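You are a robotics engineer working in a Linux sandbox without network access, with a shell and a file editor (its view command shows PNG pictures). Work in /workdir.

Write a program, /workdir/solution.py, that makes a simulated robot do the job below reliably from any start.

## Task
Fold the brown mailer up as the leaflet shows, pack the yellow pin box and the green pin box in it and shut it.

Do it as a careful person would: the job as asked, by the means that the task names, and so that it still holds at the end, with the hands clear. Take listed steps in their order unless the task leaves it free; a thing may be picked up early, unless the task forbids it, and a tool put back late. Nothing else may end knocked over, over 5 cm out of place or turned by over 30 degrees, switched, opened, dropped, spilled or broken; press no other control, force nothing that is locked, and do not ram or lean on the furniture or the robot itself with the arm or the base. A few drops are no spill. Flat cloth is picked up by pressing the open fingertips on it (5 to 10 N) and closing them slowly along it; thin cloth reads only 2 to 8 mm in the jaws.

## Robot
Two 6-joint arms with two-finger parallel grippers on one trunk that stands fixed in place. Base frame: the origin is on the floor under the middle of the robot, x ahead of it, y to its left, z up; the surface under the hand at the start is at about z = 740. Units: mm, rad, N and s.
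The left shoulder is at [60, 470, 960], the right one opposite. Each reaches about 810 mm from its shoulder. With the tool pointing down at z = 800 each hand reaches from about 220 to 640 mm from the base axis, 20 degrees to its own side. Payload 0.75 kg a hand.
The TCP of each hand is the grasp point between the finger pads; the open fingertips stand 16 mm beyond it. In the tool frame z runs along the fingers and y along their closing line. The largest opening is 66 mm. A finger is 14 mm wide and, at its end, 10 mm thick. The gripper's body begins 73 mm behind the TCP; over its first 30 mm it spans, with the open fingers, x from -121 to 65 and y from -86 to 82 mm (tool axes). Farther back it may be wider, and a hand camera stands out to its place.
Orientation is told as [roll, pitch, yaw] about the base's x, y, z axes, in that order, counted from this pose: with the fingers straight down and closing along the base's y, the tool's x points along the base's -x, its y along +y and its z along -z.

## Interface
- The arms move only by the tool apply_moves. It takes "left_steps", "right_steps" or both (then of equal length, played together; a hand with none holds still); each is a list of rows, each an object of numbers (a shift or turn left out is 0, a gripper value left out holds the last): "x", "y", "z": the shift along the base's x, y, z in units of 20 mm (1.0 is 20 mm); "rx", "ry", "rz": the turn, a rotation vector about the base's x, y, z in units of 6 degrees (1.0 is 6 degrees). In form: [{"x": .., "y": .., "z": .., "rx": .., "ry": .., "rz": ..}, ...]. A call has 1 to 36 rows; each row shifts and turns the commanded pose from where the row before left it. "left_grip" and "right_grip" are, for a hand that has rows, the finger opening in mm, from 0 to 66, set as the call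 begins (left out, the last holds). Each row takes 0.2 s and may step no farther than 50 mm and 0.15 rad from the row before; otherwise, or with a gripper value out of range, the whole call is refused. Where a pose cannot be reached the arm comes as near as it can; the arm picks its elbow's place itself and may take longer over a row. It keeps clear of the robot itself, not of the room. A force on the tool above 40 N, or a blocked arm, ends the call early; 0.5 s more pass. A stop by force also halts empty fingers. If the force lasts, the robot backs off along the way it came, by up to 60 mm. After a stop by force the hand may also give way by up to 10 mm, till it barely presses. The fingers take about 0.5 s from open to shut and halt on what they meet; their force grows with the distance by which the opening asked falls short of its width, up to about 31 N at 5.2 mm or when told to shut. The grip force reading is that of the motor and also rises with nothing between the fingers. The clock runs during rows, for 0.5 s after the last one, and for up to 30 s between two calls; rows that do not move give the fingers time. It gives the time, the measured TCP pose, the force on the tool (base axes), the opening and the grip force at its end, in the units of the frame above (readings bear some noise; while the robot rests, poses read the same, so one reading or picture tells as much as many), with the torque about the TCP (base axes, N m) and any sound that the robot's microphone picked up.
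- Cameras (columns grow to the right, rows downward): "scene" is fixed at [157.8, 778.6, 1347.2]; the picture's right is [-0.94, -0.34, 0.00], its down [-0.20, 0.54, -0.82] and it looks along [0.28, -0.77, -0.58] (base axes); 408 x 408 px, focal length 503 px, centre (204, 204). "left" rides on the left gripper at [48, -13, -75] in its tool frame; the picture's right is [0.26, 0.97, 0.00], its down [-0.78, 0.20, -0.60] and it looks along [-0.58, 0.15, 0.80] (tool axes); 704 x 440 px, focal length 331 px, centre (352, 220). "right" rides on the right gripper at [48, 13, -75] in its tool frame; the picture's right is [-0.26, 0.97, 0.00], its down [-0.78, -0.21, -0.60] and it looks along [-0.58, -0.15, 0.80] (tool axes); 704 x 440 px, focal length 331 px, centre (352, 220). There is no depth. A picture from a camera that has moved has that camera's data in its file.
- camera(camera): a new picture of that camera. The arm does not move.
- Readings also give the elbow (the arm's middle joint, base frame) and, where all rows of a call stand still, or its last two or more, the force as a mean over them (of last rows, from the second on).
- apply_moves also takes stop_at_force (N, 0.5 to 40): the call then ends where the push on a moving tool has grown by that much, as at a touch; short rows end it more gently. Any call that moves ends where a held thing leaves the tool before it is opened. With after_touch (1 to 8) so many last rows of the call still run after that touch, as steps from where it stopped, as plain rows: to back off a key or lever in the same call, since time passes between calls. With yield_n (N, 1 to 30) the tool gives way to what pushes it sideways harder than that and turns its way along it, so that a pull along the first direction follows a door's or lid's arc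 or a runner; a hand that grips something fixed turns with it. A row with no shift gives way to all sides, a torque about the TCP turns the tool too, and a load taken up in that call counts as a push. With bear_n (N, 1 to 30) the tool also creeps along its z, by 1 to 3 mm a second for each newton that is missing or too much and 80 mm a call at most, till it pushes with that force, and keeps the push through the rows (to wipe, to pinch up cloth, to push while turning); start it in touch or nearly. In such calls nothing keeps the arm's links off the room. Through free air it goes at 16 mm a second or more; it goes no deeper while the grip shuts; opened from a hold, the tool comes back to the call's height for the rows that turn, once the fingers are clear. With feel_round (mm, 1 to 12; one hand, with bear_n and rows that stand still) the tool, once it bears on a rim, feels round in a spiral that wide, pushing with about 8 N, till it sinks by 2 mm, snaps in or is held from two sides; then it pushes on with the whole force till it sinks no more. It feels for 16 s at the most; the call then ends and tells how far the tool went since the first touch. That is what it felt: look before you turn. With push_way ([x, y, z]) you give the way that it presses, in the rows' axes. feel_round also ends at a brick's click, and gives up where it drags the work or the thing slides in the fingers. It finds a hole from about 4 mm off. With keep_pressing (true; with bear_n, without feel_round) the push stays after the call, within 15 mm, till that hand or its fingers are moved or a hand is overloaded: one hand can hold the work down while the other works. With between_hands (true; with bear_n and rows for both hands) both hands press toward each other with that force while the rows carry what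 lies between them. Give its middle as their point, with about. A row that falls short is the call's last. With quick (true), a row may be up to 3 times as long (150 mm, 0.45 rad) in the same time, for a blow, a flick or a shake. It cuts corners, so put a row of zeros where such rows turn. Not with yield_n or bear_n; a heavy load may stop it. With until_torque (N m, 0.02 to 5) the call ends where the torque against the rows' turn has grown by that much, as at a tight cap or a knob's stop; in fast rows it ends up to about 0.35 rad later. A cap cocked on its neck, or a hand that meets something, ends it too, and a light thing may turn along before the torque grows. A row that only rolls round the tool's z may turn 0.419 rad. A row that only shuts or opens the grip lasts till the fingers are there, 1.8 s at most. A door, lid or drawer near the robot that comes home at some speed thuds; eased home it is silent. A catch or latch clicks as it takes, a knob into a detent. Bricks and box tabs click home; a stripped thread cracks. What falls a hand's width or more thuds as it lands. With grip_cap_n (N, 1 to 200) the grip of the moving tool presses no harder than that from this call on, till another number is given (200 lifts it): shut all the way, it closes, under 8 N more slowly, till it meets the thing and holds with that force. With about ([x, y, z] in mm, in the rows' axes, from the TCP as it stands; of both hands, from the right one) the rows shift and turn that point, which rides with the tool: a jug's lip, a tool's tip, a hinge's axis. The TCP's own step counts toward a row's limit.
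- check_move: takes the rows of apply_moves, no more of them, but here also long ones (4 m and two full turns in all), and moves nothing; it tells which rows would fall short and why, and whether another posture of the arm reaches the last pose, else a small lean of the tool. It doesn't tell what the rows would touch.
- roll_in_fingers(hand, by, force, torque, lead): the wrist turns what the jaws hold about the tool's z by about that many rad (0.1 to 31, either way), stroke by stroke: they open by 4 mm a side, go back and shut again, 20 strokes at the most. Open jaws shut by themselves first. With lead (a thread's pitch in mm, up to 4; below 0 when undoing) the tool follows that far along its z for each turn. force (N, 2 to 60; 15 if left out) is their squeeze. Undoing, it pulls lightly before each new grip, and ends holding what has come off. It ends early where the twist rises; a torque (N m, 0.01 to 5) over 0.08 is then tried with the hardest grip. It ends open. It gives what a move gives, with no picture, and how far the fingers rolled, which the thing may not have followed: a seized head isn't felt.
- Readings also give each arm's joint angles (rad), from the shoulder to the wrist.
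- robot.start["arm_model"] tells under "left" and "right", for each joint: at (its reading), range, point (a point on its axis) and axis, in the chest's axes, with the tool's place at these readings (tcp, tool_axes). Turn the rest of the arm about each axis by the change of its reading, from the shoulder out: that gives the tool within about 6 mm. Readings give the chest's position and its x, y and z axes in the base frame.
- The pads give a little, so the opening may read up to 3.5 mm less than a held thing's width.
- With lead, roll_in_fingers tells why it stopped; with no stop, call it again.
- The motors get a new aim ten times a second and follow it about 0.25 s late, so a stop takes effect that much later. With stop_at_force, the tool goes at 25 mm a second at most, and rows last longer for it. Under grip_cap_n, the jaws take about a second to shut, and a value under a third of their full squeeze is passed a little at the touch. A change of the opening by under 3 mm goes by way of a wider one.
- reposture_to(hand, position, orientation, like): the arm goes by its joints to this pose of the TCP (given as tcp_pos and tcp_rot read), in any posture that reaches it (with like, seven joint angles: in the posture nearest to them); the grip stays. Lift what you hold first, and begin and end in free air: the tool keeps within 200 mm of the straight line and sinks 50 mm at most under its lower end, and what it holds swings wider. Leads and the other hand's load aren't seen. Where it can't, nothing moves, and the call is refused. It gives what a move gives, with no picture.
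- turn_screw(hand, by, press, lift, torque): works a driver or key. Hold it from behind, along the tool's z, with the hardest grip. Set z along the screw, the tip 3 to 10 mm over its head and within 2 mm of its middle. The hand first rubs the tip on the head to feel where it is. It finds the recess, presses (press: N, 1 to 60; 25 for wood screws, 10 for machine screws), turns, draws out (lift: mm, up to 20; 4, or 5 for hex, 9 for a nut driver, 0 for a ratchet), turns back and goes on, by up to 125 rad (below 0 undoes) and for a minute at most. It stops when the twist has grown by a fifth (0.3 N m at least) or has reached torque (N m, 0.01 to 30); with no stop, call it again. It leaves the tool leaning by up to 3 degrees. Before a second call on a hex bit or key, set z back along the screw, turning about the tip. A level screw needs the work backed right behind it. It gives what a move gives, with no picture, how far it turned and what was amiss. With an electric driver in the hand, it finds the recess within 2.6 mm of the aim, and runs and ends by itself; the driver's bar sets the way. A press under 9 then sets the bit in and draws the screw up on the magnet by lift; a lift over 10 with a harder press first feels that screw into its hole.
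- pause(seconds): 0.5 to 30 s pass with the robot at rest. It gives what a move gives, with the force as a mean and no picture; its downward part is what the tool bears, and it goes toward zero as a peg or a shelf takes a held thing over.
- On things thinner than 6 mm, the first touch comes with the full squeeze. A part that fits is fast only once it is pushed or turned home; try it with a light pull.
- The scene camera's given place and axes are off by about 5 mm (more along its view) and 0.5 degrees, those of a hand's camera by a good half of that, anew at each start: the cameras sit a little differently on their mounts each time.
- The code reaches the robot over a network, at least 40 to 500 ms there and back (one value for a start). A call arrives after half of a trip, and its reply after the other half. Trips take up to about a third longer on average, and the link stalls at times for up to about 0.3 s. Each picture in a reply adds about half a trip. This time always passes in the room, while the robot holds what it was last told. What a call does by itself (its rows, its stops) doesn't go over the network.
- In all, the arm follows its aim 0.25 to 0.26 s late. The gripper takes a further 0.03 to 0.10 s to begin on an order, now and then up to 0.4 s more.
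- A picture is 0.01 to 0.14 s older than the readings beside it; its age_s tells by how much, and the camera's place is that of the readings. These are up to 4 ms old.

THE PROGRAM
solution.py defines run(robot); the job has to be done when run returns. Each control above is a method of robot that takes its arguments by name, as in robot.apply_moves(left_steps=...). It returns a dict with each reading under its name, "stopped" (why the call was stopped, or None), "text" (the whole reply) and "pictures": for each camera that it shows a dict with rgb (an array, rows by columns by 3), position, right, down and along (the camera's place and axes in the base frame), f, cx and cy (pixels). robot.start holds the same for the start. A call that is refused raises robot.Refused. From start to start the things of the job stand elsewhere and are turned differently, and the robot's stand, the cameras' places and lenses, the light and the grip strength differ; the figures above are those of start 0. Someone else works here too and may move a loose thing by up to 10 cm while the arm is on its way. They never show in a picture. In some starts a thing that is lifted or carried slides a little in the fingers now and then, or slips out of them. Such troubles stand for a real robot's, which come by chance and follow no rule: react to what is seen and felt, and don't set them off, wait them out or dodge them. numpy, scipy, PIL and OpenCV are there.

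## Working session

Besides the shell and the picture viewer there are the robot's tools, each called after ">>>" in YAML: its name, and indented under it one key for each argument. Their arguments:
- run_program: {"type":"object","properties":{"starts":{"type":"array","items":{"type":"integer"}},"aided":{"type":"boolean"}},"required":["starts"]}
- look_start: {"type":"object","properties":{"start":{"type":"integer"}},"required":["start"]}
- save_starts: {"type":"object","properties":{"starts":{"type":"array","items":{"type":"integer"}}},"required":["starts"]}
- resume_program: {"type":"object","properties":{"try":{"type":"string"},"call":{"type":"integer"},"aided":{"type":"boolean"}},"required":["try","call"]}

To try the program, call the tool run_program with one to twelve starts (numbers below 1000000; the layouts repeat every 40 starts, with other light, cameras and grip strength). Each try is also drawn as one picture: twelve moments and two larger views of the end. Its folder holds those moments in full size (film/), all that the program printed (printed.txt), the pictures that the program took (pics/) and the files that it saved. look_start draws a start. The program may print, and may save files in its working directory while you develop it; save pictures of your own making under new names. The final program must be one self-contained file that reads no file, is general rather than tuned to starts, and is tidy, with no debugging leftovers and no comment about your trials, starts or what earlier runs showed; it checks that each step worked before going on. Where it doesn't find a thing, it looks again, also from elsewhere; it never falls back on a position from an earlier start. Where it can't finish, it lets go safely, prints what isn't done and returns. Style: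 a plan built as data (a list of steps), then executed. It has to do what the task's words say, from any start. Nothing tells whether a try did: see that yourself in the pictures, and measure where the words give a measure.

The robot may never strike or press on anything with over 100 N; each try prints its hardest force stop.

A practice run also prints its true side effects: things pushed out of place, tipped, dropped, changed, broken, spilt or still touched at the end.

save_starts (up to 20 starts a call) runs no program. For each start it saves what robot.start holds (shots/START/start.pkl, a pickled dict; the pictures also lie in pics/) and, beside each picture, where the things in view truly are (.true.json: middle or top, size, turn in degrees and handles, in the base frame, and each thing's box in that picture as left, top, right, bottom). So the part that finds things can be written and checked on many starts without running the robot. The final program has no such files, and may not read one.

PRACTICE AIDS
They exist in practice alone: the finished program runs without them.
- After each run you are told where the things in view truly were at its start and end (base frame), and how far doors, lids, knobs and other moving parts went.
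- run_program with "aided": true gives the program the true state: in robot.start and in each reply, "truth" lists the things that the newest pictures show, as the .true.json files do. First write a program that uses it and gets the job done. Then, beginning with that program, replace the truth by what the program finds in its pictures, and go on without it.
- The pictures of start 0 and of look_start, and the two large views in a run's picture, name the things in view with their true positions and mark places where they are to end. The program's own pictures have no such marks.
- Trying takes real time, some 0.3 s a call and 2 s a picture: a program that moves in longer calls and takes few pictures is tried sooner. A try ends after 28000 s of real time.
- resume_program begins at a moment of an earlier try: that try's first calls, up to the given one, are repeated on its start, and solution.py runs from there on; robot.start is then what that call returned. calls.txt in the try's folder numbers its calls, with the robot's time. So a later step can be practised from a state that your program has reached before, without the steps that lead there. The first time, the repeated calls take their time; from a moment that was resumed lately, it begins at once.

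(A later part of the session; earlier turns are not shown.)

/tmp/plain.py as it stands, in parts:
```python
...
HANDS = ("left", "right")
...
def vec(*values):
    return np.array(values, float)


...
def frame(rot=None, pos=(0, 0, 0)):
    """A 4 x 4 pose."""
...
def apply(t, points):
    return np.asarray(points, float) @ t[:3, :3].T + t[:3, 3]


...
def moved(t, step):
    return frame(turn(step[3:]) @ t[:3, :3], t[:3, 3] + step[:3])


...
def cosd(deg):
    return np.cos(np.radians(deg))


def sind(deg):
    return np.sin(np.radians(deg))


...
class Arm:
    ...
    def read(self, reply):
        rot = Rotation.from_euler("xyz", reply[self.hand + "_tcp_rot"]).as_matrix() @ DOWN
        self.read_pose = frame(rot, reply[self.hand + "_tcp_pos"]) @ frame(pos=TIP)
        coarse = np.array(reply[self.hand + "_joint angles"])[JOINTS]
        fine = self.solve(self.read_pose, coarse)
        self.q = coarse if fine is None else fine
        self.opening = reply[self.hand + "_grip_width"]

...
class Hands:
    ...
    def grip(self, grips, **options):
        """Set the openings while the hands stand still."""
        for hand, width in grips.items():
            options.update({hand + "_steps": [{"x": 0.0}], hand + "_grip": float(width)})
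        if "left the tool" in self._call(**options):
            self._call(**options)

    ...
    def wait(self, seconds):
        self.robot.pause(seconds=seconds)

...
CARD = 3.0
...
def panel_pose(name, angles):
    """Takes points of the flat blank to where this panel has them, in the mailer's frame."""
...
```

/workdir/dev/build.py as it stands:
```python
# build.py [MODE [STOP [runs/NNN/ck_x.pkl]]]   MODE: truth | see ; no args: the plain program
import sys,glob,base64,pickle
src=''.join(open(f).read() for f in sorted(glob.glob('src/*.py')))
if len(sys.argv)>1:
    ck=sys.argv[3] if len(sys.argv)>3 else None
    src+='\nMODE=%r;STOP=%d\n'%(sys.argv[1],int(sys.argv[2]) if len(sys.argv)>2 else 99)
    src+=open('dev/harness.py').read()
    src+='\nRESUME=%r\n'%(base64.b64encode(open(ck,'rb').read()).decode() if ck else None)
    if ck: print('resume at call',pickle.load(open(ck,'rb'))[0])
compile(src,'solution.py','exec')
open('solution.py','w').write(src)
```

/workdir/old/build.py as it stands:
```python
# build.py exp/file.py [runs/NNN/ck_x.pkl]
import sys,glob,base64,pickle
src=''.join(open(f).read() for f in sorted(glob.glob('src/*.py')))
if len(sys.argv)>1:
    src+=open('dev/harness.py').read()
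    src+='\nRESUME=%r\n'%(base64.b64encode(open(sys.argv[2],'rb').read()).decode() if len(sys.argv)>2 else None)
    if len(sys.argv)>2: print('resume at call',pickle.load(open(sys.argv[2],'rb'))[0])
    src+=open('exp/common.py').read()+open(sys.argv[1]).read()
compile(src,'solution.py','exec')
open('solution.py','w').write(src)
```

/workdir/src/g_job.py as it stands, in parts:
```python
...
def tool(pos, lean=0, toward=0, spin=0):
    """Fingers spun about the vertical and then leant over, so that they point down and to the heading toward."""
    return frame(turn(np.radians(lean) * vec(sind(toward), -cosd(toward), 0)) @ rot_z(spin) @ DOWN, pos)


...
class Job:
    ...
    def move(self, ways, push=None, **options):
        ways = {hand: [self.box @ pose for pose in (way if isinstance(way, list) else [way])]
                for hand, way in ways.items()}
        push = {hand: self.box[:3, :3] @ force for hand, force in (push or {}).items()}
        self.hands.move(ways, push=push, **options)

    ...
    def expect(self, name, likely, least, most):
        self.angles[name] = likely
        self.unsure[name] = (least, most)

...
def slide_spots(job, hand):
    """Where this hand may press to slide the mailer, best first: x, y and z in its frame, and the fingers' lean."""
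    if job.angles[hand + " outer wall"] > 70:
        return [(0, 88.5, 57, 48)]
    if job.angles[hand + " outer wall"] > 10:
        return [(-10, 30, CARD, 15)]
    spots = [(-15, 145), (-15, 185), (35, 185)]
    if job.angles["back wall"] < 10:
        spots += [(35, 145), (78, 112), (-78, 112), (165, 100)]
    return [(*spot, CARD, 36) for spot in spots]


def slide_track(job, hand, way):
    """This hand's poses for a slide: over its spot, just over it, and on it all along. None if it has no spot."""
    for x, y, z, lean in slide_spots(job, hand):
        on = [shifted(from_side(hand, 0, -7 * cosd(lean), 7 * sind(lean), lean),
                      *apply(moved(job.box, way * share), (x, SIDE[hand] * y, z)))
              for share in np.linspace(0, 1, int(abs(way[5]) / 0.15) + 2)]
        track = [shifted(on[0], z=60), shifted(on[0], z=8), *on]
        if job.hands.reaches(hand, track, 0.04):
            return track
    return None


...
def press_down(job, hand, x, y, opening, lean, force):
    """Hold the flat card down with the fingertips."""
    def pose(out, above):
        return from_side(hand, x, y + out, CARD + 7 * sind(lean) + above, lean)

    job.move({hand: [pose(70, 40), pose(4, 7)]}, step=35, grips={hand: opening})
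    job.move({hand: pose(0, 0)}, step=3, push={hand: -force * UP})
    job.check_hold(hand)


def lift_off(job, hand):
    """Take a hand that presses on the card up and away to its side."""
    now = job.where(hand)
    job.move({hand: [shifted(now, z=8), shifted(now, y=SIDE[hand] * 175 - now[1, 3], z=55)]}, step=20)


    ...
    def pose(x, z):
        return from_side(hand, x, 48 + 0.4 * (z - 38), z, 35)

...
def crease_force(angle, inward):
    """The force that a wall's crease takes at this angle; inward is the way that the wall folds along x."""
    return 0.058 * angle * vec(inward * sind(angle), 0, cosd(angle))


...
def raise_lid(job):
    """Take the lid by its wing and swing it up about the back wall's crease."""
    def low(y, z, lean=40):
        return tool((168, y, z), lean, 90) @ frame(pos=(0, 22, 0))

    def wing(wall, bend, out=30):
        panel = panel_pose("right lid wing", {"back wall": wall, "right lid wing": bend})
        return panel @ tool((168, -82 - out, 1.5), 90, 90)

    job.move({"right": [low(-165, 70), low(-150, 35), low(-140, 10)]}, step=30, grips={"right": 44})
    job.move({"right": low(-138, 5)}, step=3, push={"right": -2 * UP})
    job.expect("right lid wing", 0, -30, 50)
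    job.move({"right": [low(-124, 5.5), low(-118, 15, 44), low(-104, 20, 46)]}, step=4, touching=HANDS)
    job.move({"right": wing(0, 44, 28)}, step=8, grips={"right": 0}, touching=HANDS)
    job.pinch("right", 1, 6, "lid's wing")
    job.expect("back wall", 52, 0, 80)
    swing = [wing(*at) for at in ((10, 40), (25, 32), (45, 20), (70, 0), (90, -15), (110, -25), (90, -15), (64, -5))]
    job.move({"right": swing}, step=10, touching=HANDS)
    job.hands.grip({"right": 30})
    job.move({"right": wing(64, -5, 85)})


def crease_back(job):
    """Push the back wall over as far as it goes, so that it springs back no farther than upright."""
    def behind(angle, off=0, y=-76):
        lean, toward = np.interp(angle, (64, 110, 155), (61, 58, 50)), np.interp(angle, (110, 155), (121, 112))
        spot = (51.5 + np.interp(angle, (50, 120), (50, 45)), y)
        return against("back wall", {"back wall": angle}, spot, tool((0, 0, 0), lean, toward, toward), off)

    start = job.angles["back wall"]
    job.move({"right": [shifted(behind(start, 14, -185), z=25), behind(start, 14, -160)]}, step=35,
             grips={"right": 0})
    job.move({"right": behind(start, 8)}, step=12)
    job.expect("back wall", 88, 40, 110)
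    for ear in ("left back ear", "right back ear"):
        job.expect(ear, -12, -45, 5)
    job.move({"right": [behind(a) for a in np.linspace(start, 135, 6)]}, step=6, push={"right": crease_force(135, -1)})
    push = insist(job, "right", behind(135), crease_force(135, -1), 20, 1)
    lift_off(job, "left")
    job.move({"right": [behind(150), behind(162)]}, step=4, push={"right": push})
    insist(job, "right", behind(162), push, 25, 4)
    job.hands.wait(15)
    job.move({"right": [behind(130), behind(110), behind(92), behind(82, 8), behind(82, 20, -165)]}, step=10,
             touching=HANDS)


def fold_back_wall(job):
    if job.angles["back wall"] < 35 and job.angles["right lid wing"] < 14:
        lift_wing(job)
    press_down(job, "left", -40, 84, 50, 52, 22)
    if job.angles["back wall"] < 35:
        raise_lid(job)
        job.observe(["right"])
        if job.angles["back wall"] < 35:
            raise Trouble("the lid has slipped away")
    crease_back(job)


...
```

```bash
cd /workdir && for s in 38 5; do grep -E "crease_back|insist|lift_off|raise_lid|pry|press_down" runs/059_start$s/log.txt | cut -c1-170 | head -32; echo; done
```

```text
#55 press_down:766 L(160,54,12) e(0,0,-3) F(-15,11,7) w40 |  M=(321,-17,742)/1/0
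#56 press_down:767 L(162,53,8) e(2,3,0) F(-17,14,22) w40 |  M=(322,-19,742)/0/0
#59 pry:835 R(167,-147,41) e(1,0,1) F(-17,-15,1) w0 |  M=(322,-20,742)/0/0
#60 pry:836 R(169,-142,8) e(3,2,4) F(-6,-5,5) w0 |  M=(323,-20,742)/0/0
#61 pry:837 R(166,-143,-1) e(0,1,1) F(-10,-9,7) w0 |  M=(323,-20,742)/0/0
#62 pry:838 R(166,-141,-1) e(0,-4,1) F(-23,-28,10) w0 |  M=(323,-20,742)/0/0
#63 pry:842 R(170,-137,17) e(4,1,5) F(-3,-12,-8) w0 | rw=22 M=(325,-22,742)/1/0
#64 pry:843 R(159,-107,39) e(-7,17,5) F(-17,-14,3) w0 | rw=25 M=(325,-22,742)/2/0
#65 pry:845 R(169,-122,65) e(3,2,2) F(-2,-1,-8) w0 | rw=25 M=(325,-22,742)/2/0
#68 lift_off:774 L(164,174,65) e(1,-1,2) F(15,-7,-8) w40 | rw=25 M=(324,-22,742)/2/0
#72 press_down:766 L(-45,89,15) e(-5,1,-1) F(-6,8,7) w50 | ?rw=25 M=(324,-22,742)/2/0
#73 press_down:767 L(-42,84,8) e(-2,0,-1) F(-10,15,28) w49 | rw=25 M=(321,-29,741)/-2/0
#75 raise_lid:891 R(167,-121,26) e(-1,2,2) F(-13,-7,5) w44 | rw=25 M=(322,-30,741)/-2/0
#76 raise_lid:892 R(167,-121,19) e(-1,0,-0) F(-16,-8,8) w44 | rw=25 M=(322,-30,741)/-2/0
#77 raise_lid:894 R(168,-91,35) e(0,-2,-1) F(-14,-8,5) w44 | rw=42 M=(322,-31,743)/-1/1
#78 raise_lid:895 R(168,-103,22) e(0,-1,1) F(6,2,4) w2 | lfe=2 lo=2 rw=42 M=(323,-31,744)/-1/2
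#79 raise_lid:896 R(168,-104,21) e(0,-2,0) F(3,2,5) w2 | lo=2 rw=42 M=(323,-31,744)/-1/1
#80 raise_lid:899 R(104,-114,105) e(-1,-2,-1) F(-10,-4,8) w2 | B=61 L=3 lfe=2 lo=2 rw=-8 M=(320,-33,744)/-3/1
#81 raise_lid:900 R(105,-113,104) e(1,-2,-1) F(-5,-2,6) w30 | B=54 L=2 M=(320,-33,742)/-3/0
#82 raise_lid:901 R(110,-166,104) e(1,1,1) F(11,4,-13) w30 | B=43 ?L=2 rw=4 M=(320,-33,741)/-3/0
#85 crease_back:912 R(108,-160,20) e(-1,-2,2) F(-14,-5,8) w0 | B=43 ?L=2 rw=4 M=(321,-33,741)/-2/0
#86 crease_back:914 R(104,-75,20) e(0,-1,-2) F(-12,-9,7) w0 | B=45 lfe=2 lo=2 rw=9 M=(322,-32,745)/-2/2
#87 crease_back:918 R(29,-76,32) e(1,-8,-8) F(19,2,-10) w0 | B=120 rw=4 M=(312,-38,743)/-7/1
#88 insist:858 R(25,-67,40) e(-2,1,-0) F(15,4,-10) w0 | B=120 lfe=2 lo=2 rw=4 M=(311,-38,744)/-7/2
#89 lift_off:774 L(-43,176,64) e(0,1,1) F(8,-5,-11) w50 | B=71 rw=4 M=(265,-8,741)/-19/0
#90 crease_back:921 R(8,-64,22) e(-8,5,-1) F(5,2,5) w0 | B=61 rw=4 M=(262,-2,741)/-20/0
#91 insist:858 R(13,-67,23) e(-4,2,1) F(12,9,-11) w0 | B=60 rw=4 M=(262,-2,741)/-20/0
#92 insist:858 R(14,-69,22) e(-2,0,-0) F(-6,-4,6) w0 | B=60 rw=4 M=(262,-2,741)/-20/0
#94 crease_back:924 R(89,-163,41) e(0,0,1) F(15,6,-11) w0 | B=60 rw=4 M=(262,-2,741)/-20/0

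#45 press_down:766 L(160,55,14) e(0,1,-1) F(-13,11,6) w40 |  M=(318,-24,742)/1/0
#46 press_down:767 L(162,52,9) e(2,2,1) F(-11,14,22) w40 |  M=(320,-27,742)/1/0
#49 pry:835 R(166,-147,39) e(0,-1,-1) F(-14,-11,2) w0 |  M=(321,-28,742)/1/0
#50 pry:836 R(167,-143,3) e(1,1,-1) F(-10,-7,3) w0 |  M=(321,-28,742)/1/0
#51 pry:837 R(167,-143,1) e(1,0,2) F(-13,-9,8) w0 |  M=(321,-28,742)/1/0
#52 pry:838 R(166,-137,1) e(0,-1,1) F(-17,-21,8) w0 |  M=(321,-29,742)/1/0
#53 pry:842 R(169,-134,17) e(3,1,3) F(2,-8,-7) w0 | rw=20 M=(323,-30,742)/2/0
#54 pry:843 R(160,-103,39) e(-6,18,4) F(-12,-9,2) w0 | rw=28 M=(323,-30,742)/2/0
#55 pry:845 R(169,-118,66) e(3,1,2) F(0,0,-7) w0 | rw=28 M=(323,-30,742)/2/0
#58 lift_off:774 L(160,175,63) e(0,0,-0) F(13,-9,-7) w40 | rw=28 M=(322,-30,742)/2/0
#62 press_down:766 L(-41,89,15) e(-1,1,-0) F(-5,8,6) w50 | ?rw=28 M=(322,-30,742)/2/0
#63 press_down:767 L(-41,85,8) e(-1,1,-0) F(-8,12,28) w50 | ?rw=28 M=(318,-34,741)/-1/0
#65 raise_lid:891 R(169,-123,23) e(1,0,-1) F(-10,-6,4) w44 | rw=28 M=(318,-35,741)/-1/0
#66 raise_lid:892 R(170,-122,20) e(2,-1,1) F(-11,-6,9) w44 | rw=28 M=(318,-35,741)/-1/0
#67 raise_lid:894 R(168,-90,37) e(0,-1,1) F(-13,-7,4) w44 | rw=43 M=(318,-36,743)/-1/1
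#68 raise_lid:895 R(169,-102,24) e(1,0,3) F(3,2,4) w2 | L=-2 lfe=2 lbe=2 lo=3 rw=41 M=(318,-36,746)/-1/3
#69 raise_lid:896 R(169,-102,23) e(1,0,2) F(3,2,4) w2 | L=-2 lfe=2 lbe=2 lo=3 rw=42 M=(318,-36,745)/-1/2
#70 raise_lid:899 R(104,-112,107) e(-1,0,2) F(-11,-3,8) w2 | B=57 L=6 lfe=2 lo=2 rw=-9 M=(314,-39,745)/-4/2
#71 raise_lid:900 R(105,-112,106) e(0,0,1) F(-9,-2,8) w30 | B=52 L=2 M=(314,-39,743)/-3/1
#72 raise_lid:901 R(107,-166,105) e(-2,1,2) F(8,3,-8) w30 | B=40 ?L=2 rw=4 M=(315,-39,742)/-3/0
#75 crease_back:912 R(109,-158,18) e(-1,0,2) F(-10,-3,7) w0 | B=40 ?L=2 rw=4 M=(315,-39,742)/-3/0
#76 crease_back:914 R(114,-83,21) e(9,-9,1) F(-9,-13,10) w0 | B=36 rw=20 M=(319,-37,742)/0/0
#77 crease_back:918 R(28,-75,32) e(1,-6,-8) F(15,1,-9) w0 | B=132 rw=-4 M=(310,-42,741)/-5/0
#78 insist:858 R(22,-69,39) e(-5,-1,-1) F(8,0,-8) w0 | B=131 rw=-4 M=(309,-42,742)/-6/0
#79 lift_off:774 L(-40,175,65) e(0,0,1) F(8,-8,-10) w50 | B=77 rw=-4 M=(274,-23,741)/-15/0
#80 crease_back:921 R(7,-65,20) e(-9,4,-2) F(4,1,4) w0 | B=70 M=(264,-6,741)/-18/0
#81 insist:858 R(14,-69,22) e(-3,-1,-0) F(1,3,-9) w0 | B=67 M=(264,-6,741)/-18/0
#82 insist:858 R(17,-67,24) e(1,2,1) F(-1,0,-7) w0 | B=67 M=(264,-6,741)/-18/0
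#84 crease_back:924 R(89,-163,40) e(0,0,0) F(12,4,-10) w0 | B=67 M=(264,-6,741)/-18/0
```

```bash
cd /workdir && python - <<'E'
p='/workdir/src/g_job.py';s=open(p).read()
s=s.replace('''x, y and z in its frame, and the fingers' lean."""''','''x, y, z and the fingers' lean and spin."""''')
s=s.replace("return [(0, 88.5, 57, 48)]","return [(0, 88.5, 57, 48, -90)]").replace("return [(-10, 30, CARD, 15)]","return [(-10, 30, CARD, 15, -90)]")
s=s.replace("    return [(*spot, CARD, 36) for spot in spots]","    return [(*spot, CARD, 36, -90) for spot in spots] + [(10, 190, CARD, 4, -175)]")
s=s.replace("for x, y, z, lean in slide_spots","for x, y, z, lean, spin in slide_spots").replace("7 * sind(lean), lean),\n                      *apply(moved(job.box","7 * sind(lean), lean, spin),\n                      *apply(moved(job.box")
s=s.replace('''        panel = panel_pose("right lid wing", {"back wall": wall, "right lid wing": bend})
        return panel @ tool((168, -82 - out, 1.5), 90, 90)
''','''        """The wrist stops turning a little before the wing does."""
        at, turned = (panel_pose("right lid wing", {"back wall": angle, "right lid wing": bend})
                      @ tool((168, -82 - out, 1.5), 90, 90) for angle in (wall, min(wall, 106)))
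        return frame(turned[:3, :3], at[:3, 3])
''')
s=s.replace('''    job.expect("back wall", 52, 0, 80)
    swing = [wing(*at) for at in ((10, 40), (25, 32), (45, 20), (70, 0), (90, -15), (110, -25), (90, -15), (64, -5))]
    job.move({"right": swing}, step=10, touching=HANDS)
    job.hands.grip({"right": 30})
    job.move({"right": wing(64, -5, 85)})
''','''    job.expect("back wall", 60, 0, 85)
    swing = ((10, 40), (25, 32), (45, 20), (70, 0), (90, -15), (106, -22), (124, -22))
    job.move({"right": [wing(*at) for at in swing]}, step=10, touching=HANDS)
    job.hands.wait(6)
    job.move({"right": [wing(106, -22), wing(90, -15), wing(72, -5)]}, step=12, touching=HANDS)
    job.hands.grip({"right": 36})
    job.move({"right": wing(70, -5, 85)})
''')
a=s.index('''    job.move({"right": [behind(a) for a in np.linspace(start, 135, 6)]}''');b=s.index("def fold_back_wall")
s=s[:a]+'''    for part in ((start, 90), (105, 120), (132, 144), (156, 168)):
        push = crease_force(part[-1], -1) + 0.03 * part[-1] * vec(-cosd(part[-1]), 0, -sind(part[-1]))
        job.move({"right": [behind(a) for a in part]}, step=6, push={"right": push})
    for force in (16, 22):
        job.move({"right": behind(168)}, step=3, push={"right": force * vec(-0.25, 0, -0.97)})
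    job.hands.wait(20)
    job.move({"right": [behind(130), behind(110), behind(96), behind(84, 10), behind(84, 22, -165)]}, step=10,
             touching=HANDS)
    lift_off(job, "left")


'''+s[b:]
s=s.replace('''(51.5 + np.interp(angle, (50, 120), (50, 45)), y)''','''(51.5 + np.interp(angle, (50, 110, 168), (50, 48, 52)), y)''')
s=s.replace('''press_down(job, "left", -40, 84, 50, 52, 22)''','''press_down(job, "left", -40, 84, 50, 52, 24)''')
s=s.replace('''    job.move({hand: [pose(70, 40), pose(4, 7)]}, step=35, grips={hand: opening})
    job.move({hand: pose(0, 0)}, step=3''','''    job.move({hand: [pose(70, 40), pose(0, 7)]}, step=35, grips={hand: opening})
    job.move({hand: pose(0, -1)}, step=3)
    job.move({hand: pose(0, 0)}, step=3''')
open(p,'w').write(s)
E
python dev/dry.py -c 38 | grep -E "ok|FAIL|shelf|table|hands| j|raise|crease_b"; python dev/build.py truth 99; sed -n '/^def press_down/,/^def lift_off/p' src/g_job.py
```

```text
38 FAIL step 4 the right hand cannot reach a place that it needs [('fold_back_wall', 939), ('raise_lid', 902)] parky[312. 270.] parkg[ 312. -280.]
def press_down(job, hand, x, y, opening, lean, force):
    """Hold the flat card down with the fingertips."""
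    def pose(out, above):
        return from_side(hand, x, y + out, CARD + 7 * sind(lean) + above, lean)

    job.move({hand: [pose(70, 40), pose(0, 7)]}, step=35, grips={hand: opening})
    job.move({hand: pose(0, -1)}, step=3)
    job.move({hand: pose(0, 0)}, step=3, push={hand: -force * UP})
    job.check_hold(hand)


def lift_off(job, hand):
```

```bash
cd /workdir && ls && wc -l src/* dev/* && cat src/a_kin.py src/b_hands.py
```

```text
dev
old
pics
runs
shots
solution.py
src
start0
     235 src/a_kin.py
     110 src/b_hands.py
     209 src/c_vision.py
      52 src/d_mailer.py
       4 src/e_sight.py
     542 src/g_job.py
     135 src/h_pins.py
     126 src/i_plan.py
   18249 dev/V.pkl
      29 dev/base.py
      11 dev/build.py
    2690 dev/cal1.pkl
      29 dev/cal1.py
      76 dev/cal2.py
      15 dev/cal3.py
      33 dev/cal4.py
      87 dev/dry.py
      29 dev/fing.py
      34 dev/fing2.py
      15 dev/fing3.py
      58 dev/flap.py
      25 dev/fr.py
      22 dev/fr2.py
      23 dev/geo.py
      13 dev/grip_view.py
     130 dev/harness.py
      28 dev/kin.py
       2 dev/last.sh
      14 dev/layout.py
      22 dev/layout2.py
   18094 dev/m.png
   12230 dev/m0.png
   11980 dev/m12.png
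   11423 dev/m24.png
    3854 dev/m36.png
      16 dev/mont.py
       9 dev/mont2.py
    4683 dev/ortho.png
      16 dev/plot.py
      27 dev/pre.py
      11 dev/reach.py
      17 dev/rect.py
    9418 dev/s.png
   14743 dev/s2.png
      36 dev/shape.py
      15 dev/sheet.py
      16 dev/shelf.py
      15 dev/stiff.py
      21 dev/t_cal.py
      66 dev/vis0.py
  109737 total
import re
from collections import namedtuple

import cv2
import numpy as np
from scipy import ndimage
from scipy.spatial.transform import Rotation

HANDS = ("left", "right")
SIDE = {"left": 1, "right": -1}
OTHER = {"left": "right", "right": "left"}
DOWN = np.diag([-1.0, 1.0, -1.0])   # tool axes with the fingers straight down
TIP = np.array([0.0, 0.0, 15.0])    # middle between the fingertips' ends, in the tool frame
JOINTS = [0, 1, 3, 4, 5, 6]         # the readings list a seventh joint that never moves
UP = np.array([0.0, 0.0, 1.0])


class Trouble(Exception):
    """A step cannot be carried out, or did not work."""


# ------------------------------------------------------------------ geometry

def vec(*values):
    return np.array(values, float)


def unit(v):
    return np.asarray(v, float) / np.linalg.norm(v)


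def skew(a):
    return np.array([[0, -a[2], a[1]], [a[2], 0, -a[0]], [-a[1], a[0], 0]], float)


def turn(rotvec):
    return cv2.Rodrigues(np.asarray(rotvec, float))[0]


def rotvec(rot):
    return Rotation.from_matrix(rot).as_rotvec()


def rot_x(deg):
    return turn([np.radians(deg), 0, 0])


def rot_y(deg):
    return turn([0, np.radians(deg), 0])


def rot_z(deg):
    return turn([0, 0, np.radians(deg)])


def orthonormal(m):
    u, _, v = np.linalg.svd(m)
    return u @ v


def frame(rot=None, pos=(0, 0, 0)):
    """A 4 x 4 pose."""
    t = np.eye(4)
    if rot is not None:
        t[:3, :3] = rot
    t[:3, 3] = pos
    return t


def inverse(t):
    return frame(t[:3, :3].T, -t[:3, :3].T @ t[:3, 3])


def apply(t, points):
    return np.asarray(points, float) @ t[:3, :3].T + t[:3, 3]


def gap(a, b):
    """The shift and the rotation vector that lead from pose a to pose b."""
    return np.r_[b[:3, 3] - a[:3, 3], rotvec(b[:3, :3] @ a[:3, :3].T)]


def moved(t, step):
    return frame(turn(step[3:]) @ t[:3, :3], t[:3, 3] + step[:3])


def heading(t):
    return np.degrees(np.arctan2(t[1, 0], t[0, 0]))


def cosd(deg):
    return np.cos(np.radians(deg))


def sind(deg):
    return np.sin(np.radians(deg))


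# ------------------------------------------------------------------ one arm

class Arm:
    """Kinematics of one arm, its reading errors, and the commands that cancel its friction and sag.

    All poses are those of the point between the fingertips' ends, with the tool's axes.
    """

    MASSES = ((1, 0.79, 1, 2, 0.7), (2, 0.32, 2, 4, 0.35), (3, 0.41, 2, 4, 0.85), (4, 0.72, 4, 5, 0.9))
    STIFFNESS = np.array([220, 260, 600, 55, 220, 40]) * 1000.0    # N mm per rad
    LOADED = np.array([0, 0.27, 0.4, 0, 0, 0])      # growth of each joint's friction per N m that it bears
    LOWER = np.array([-3.0, -1.75, 0.2, -3.0, -1.78, -3.0])
    UPPER = np.array([3.0, 1.18, 3.05, 3.0, 2.15, 3.0])

    def __init__(self, start, hand):
        model = start["arm_model"][hand]
        chest = frame(np.array(start["chest axes"]).T, start["chest position"])
        self.hand = hand
        self.home = np.array(model["at"])[JOINTS]
        self.points = apply(chest, np.array(model["point"])[JOINTS])
        self.axes = np.array([unit(chest[:3, :3] @ model["axis"][j]) for j in JOINTS])
        self.tool = chest @ frame(orthonormal(np.array(model["tool_axes"]).T), model["tcp"]) @ frame(pos=TIP)
        self.offset = np.zeros(6)       # true minus read joint angles
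        self.mount = np.eye(4)          # correction of the hand camera's pose in the tool frame
        self.read(start)
        self.goal = self.q.copy()       # where the joints were last meant to be
        self.aim = self.forward(self.q)[0]      # the sum of all rows sent so far
        self.slip = np.zeros(6)         # which way each joint's friction is loaded, -1 to 1
        self.push = np.zeros(3)         # the force that the fingertips are to put on what they touch
        # Servo model, learnt on the way: offset of the aim (6), friction band (6), sag per N m (6).
        self.servo = np.r_[0, 0, 9, np.radians([-0.85 * SIDE[hand], -0.7, 0]),
                           np.radians([0.12, 0.44, 0.24, 0.22, 0.25, 0.15]), np.radians([0, 0.2, 0.07, 0.3, 0.6, 0])]
        self.aim_doubt = np.r_[3, 3, 5, np.radians([0.5, 0.5, 0.3])] ** 2
        self.servo_cov = np.diag(np.r_[self.aim_doubt, np.radians([0.04, 0.09, 0.07, 0.06, 0.06, 0.06]) ** 2,
                                       np.radians([0, 0.05, 0.05, 0.3, 0.3, 0]) ** 2])

    def forward(self, q):
        """Pose, Jacobian and the joints' places for joint angles q."""
        rot, pos = np.eye(3), np.zeros(3)
        points, axes = np.empty((6, 3)), np.empty((6, 3))
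        for j in range(6):
            points[j], axes[j] = rot @ self.points[j] + pos, rot @ self.axes[j]
            rot = rot @ turn(self.axes[j] * (q[j] - self.home[j]))
            pos = points[j] - rot @ self.points[j]
        pose = frame(rot, pos) @ self.tool
        return pose, np.vstack([np.cross(axes, pose[:3, 3] - points).T, axes.T]), points

    def solve(self, pose, seed):
        """Joint angles near the seed that give the pose, or None."""
        q = np.array(seed, float)
        for _ in range(40):
            now, jac, _ = self.forward(q)
            error = gap(now, pose)
            if abs(error[:3]).max() < 0.05 and abs(error[3:]).max() < 3e-4:
                return q
            step = np.linalg.lstsq(jac, error, rcond=None)[0]
            q += step * min(1.0, 0.35 / abs(step).max())
        return None

    def joints_for(self, pose, seed):
        """The readings at which the hand truly has this pose, or None if it is out of reach."""
        q = self.solve(pose, seed + self.offset)
        if q is None or (q - self.offset < self.LOWER).any() or (q - self.offset > self.UPPER).any():
            return None
        return q - self.offset

    def read(self, reply):
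        rot = Rotation.from_euler("xyz", reply[self.hand + "_tcp_rot"]).as_matrix() @ DOWN
        self.read_pose = frame(rot, reply[self.hand + "_tcp_pos"]) @ frame(pos=TIP)
        coarse = np.array(reply[self.hand + "_joint angles"])[JOINTS]
        fine = self.solve(self.read_pose, coarse)
        self.q = coarse if fine is None else fine
        self.opening = reply[self.hand + "_grip_width"]

    @property
    def pose(self):
        """Where the hand truly is."""
        return self.forward(self.q + self.offset)[0]

    @property
    def goal_pose(self):
        return self.forward(self.goal + self.offset)[0]

    def _loads(self, q):
        """Pose, Jacobian, the arm's weight on each joint (N m) and the factor by which its friction has grown."""
        pose, jac, points = self.forward(q)
        load = np.zeros(6)
        for link, mass, a, b, share in self.MASSES:
            arms = points[a] + share * (points[b] - points[a]) - points[:link + 1]
            load[:link + 1] += (np.cross(arms, [0, 0, -0.00981 * mass]) * jac[3:, :link + 1].T).sum(1)
        return pose, jac, load, 1 + self.LOADED * abs(load - self.push @ jac[:3] / 1000)

    def _lead_terms(self, q):
        """How far the aim must lead the joints at q, as a linear map of the servo model."""
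        pose, jac, load, friction = self._loads(q)
        carried = np.eye(6)
        carried[3:, 3:] = pose[:3, :3] @ self.tool[:3, :3].T
        return pose, np.c_[-carried, jac * self.slip * friction, -jac * load], jac

    def rows_for(self, path):
        """Rows that take the joints along the path."""
        rows = []
        tcp = frame(pos=-TIP)
        for q in path:
            self.slip = np.clip(self.slip + (q - self.goal) / 0.0006, -1, 1)
            self.goal = q
            pose, terms, jac = self._lead_terms(q)
            aim = moved(pose, terms @ self.servo + jac @ (self.push @ jac[:3] / self.STIFFNESS))
            step = gap(self.aim @ tcp, aim @ tcp)
            step *= min(1.0, 49 / max(np.linalg.norm(step[:3]), 1e-9), 0.148 / max(np.linalg.norm(step[3:]), 1e-9))
            self.aim = moved(self.aim @ tcp, step) @ frame(pos=TIP)
            rows.append(dict(zip(("x", "y", "z", "rx", "ry", "rz"),
                                 map(float, np.r_[step[:3] / 20, np.degrees(step[3:]) / 6]))))
        return rows

    def learn(self, before):
        """Update the servo model after a move through free air."""
        pose, terms, jac = self._lead_terms(self.q)
        sliding = (self.q - before) * self.slip > 0.002
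        self.servo_cov[:6, :6] += np.diag(self.aim_doubt) * 0.01
        noise = np.diag(np.r_[0.8, 0.8, 0.8, 0.003, 0.003, 0.003] ** 2)
        doubt = terms[:, 6:12] * self.servo[6:12] * np.where(sliding, 0.2, 1.2)
        noise += doubt @ doubt.T
        surprise, spread = gap(pose, self.aim) - terms @ self.servo, terms @ self.servo_cov @ terms.T + noise
        spread *= max(1.0, surprise @ np.linalg.solve(spread, surprise) / 12)
        gain = self.servo_cov @ terms.T @ np.linalg.inv(spread)
        self.servo += gain @ surprise
        self.servo_cov -= gain @ terms @ self.servo_cov

    def lose_aim(self):
        """The controller has set its aim so that the arm stays where it stands."""
        self.goal, self.slip = self.q.copy(), np.zeros(6)
        self.servo[:6] = 0
        pose, terms, _ = self._lead_terms(self.q)
        self.aim = moved(pose, 0.85 * terms @ self.servo)
        self.servo_cov[:6], self.servo_cov[:, :6] = 0, 0
        self.servo_cov[:6, :6] = np.diag(self.aim_doubt) * 20


# ------------------------------------------------------------------ both hands

# Corners of the gripper's rail and of the things mounted beside it, in the fingertip frame.
GRIPPER_BODY = np.array([(x, y * side, -back) for side in (1, -1) for x, y, backs in (
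    (-33, 86, (88, 120)), (25, 86, (88, 120)), (-119, 27, (107, 155)), (65, 26, (84, 110))) for back in backs])


class Hands:
    """Moves the two hands along paths of true poses and takes pictures."""

    def __init__(self, robot):
        self.robot = robot
        self.arms = {hand: Arm(robot.start, hand) for hand in HANDS}
        self.reply = robot.start
        self.clicks = 0

    def _call(self, **arguments):
        """Send rows and take in the reply. Returns why the call was stopped, if it was."""
        self.reply = self.robot.apply_moves(**arguments)
        self.clicks += str(self.reply.get("heard", "")).count("click")
        short = [key for key in self.reply if "out of reach" in key]
        stopped = self.reply["stopped"] or (short[0] if short else "")
        for hand, arm in self.arms.items():
            arm.read(self.reply)
            if stopped and ("left the tool" not in stopped or hand + "_steps" in arguments):
                arm.lose_aim()
        return stopped

    def _send(self, paths, free, **options):
        before = {hand: self.arms[hand].q for hand in paths}
        stopped = self._call(**{hand + "_steps": self.arms[hand].rows_for(path) for hand, path in paths.items()},
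                             **options)
        if "left the tool" in stopped:      # card sliding between the fingers counts as that
            row = int(re.search(r"row (\d+)", stopped)[1])
            self._send({hand: path[row - 1:] for hand, path in paths.items()}, free, **options)
        elif stopped:
            raise Trouble("a move was stopped: " + stopped)
        else:
            for hand in set(free) & set(paths):
                self.arms[hand].learn(before[hand])

    def trace(self, ways, step, seeds=None):
        """Joint paths, of equal length, along straight pieces through each hand's poses."""
        paths = {hand: [] for hand in ways}
        seeds = dict(seeds or {hand: self.arms[hand].goal for hand in ways})
        last = {hand: self.arms[hand].forward(seeds[hand] + self.arms[hand].offset)[0] for hand in ways}
        for k in range(max(map(len, ways.values()))):
            gaps = {hand: gap(last[hand], way[min(k, len(way) - 1)]) for hand, way in ways.items()}
            count = max(max(np.linalg.norm(g[:3]) / step, np.linalg.norm(g[3:]) / min(0.11, 0.015 * step))
                        for g in gaps.values())
            count = max(1, int(np.ceil(count - 0.05)))
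            for hand, g in gaps.items():
                for share in np.arange(1, count + 1) / count:
                    q = self.arms[hand].joints_for(moved(last[hand], g * share), seeds[hand])
                    if q is None or abs(q - seeds[hand]).max() > 0.7:
                        raise Trouble("the %s hand cannot reach a place that it needs" % hand)
                    paths[hand].append(q)
                    seeds[hand] = q
                last[hand] = moved(last[hand], g)
        return paths

    def play(self, paths, free=(), grips=None, **options):
        options.update({hand + "_grip": float(width) for hand, width in (grips or {}).items()})
        length = len(next(iter(paths.values())))
        calls = -(-length // 36)
        for k in range(calls):
            part = slice(k * length // calls, (k + 1) * length // calls)
            self._send({hand: path[part] for hand, path in paths.items()}, free, **options)

    def move(self, ways, step=25, touching=(), push=None, grips=None, settle=None, **options):
        """Move each hand through its poses, step mm a row. Hands that are touching something keep their push."""
        ways = {hand: way if isinstance(way, list) else [way] for hand, way in ways.items()}
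        push = push or {}
        free = [hand for hand in ways if hand not in touching and hand not in push]
        for hand in ways:
            self.arms[hand].push = np.array(push.get(hand, (0, 0, 0)), float)
            if hand not in touching:
                self.arms[hand].goal = self.arms[hand].q.copy()
        self.play(self.trace(ways, step), free, grips, **options)
        for _ in range(3 if settle else 0):
            off = [hand for hand in free if np.linalg.norm(gap(self.arms[hand].pose, ways[hand][-1])[:3]) > settle]
            if not off:
                break
            self.move({hand: ways[hand][-1] for hand in off}, step=2)

    def grip(self, grips, **options):
        """Set the openings while the hands stand still."""
        for hand, width in grips.items():
            options.update({hand + "_steps": [{"x": 0.0}], hand + "_grip": float(width)})
        if "left the tool" in self._call(**options):
            self._call(**options)

    def reaches(self, hand, way, spare=0.1):
        """Whether the hand can follow these poses, with some range to spare and clear of the robot's own frame."""
        try:
            path = np.array(self.trace({hand: way}, 40)[hand])
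        except Trouble:
            return False
        arm = self.arms[hand]
        body = np.vstack([apply(arm.forward(q + arm.offset)[0], GRIPPER_BODY) for q in path])
        return (np.minimum(path - arm.LOWER, arm.UPPER - path).min() > spare
                and not ((body[:, 0] < 195) & (body[:, 2] < 848)).any())

    def wait(self, seconds):
        self.robot.pause(seconds=seconds)

    def look(self, name):
        return View(self.robot.camera(camera=name)["pictures"][name], self.arms, name)
```

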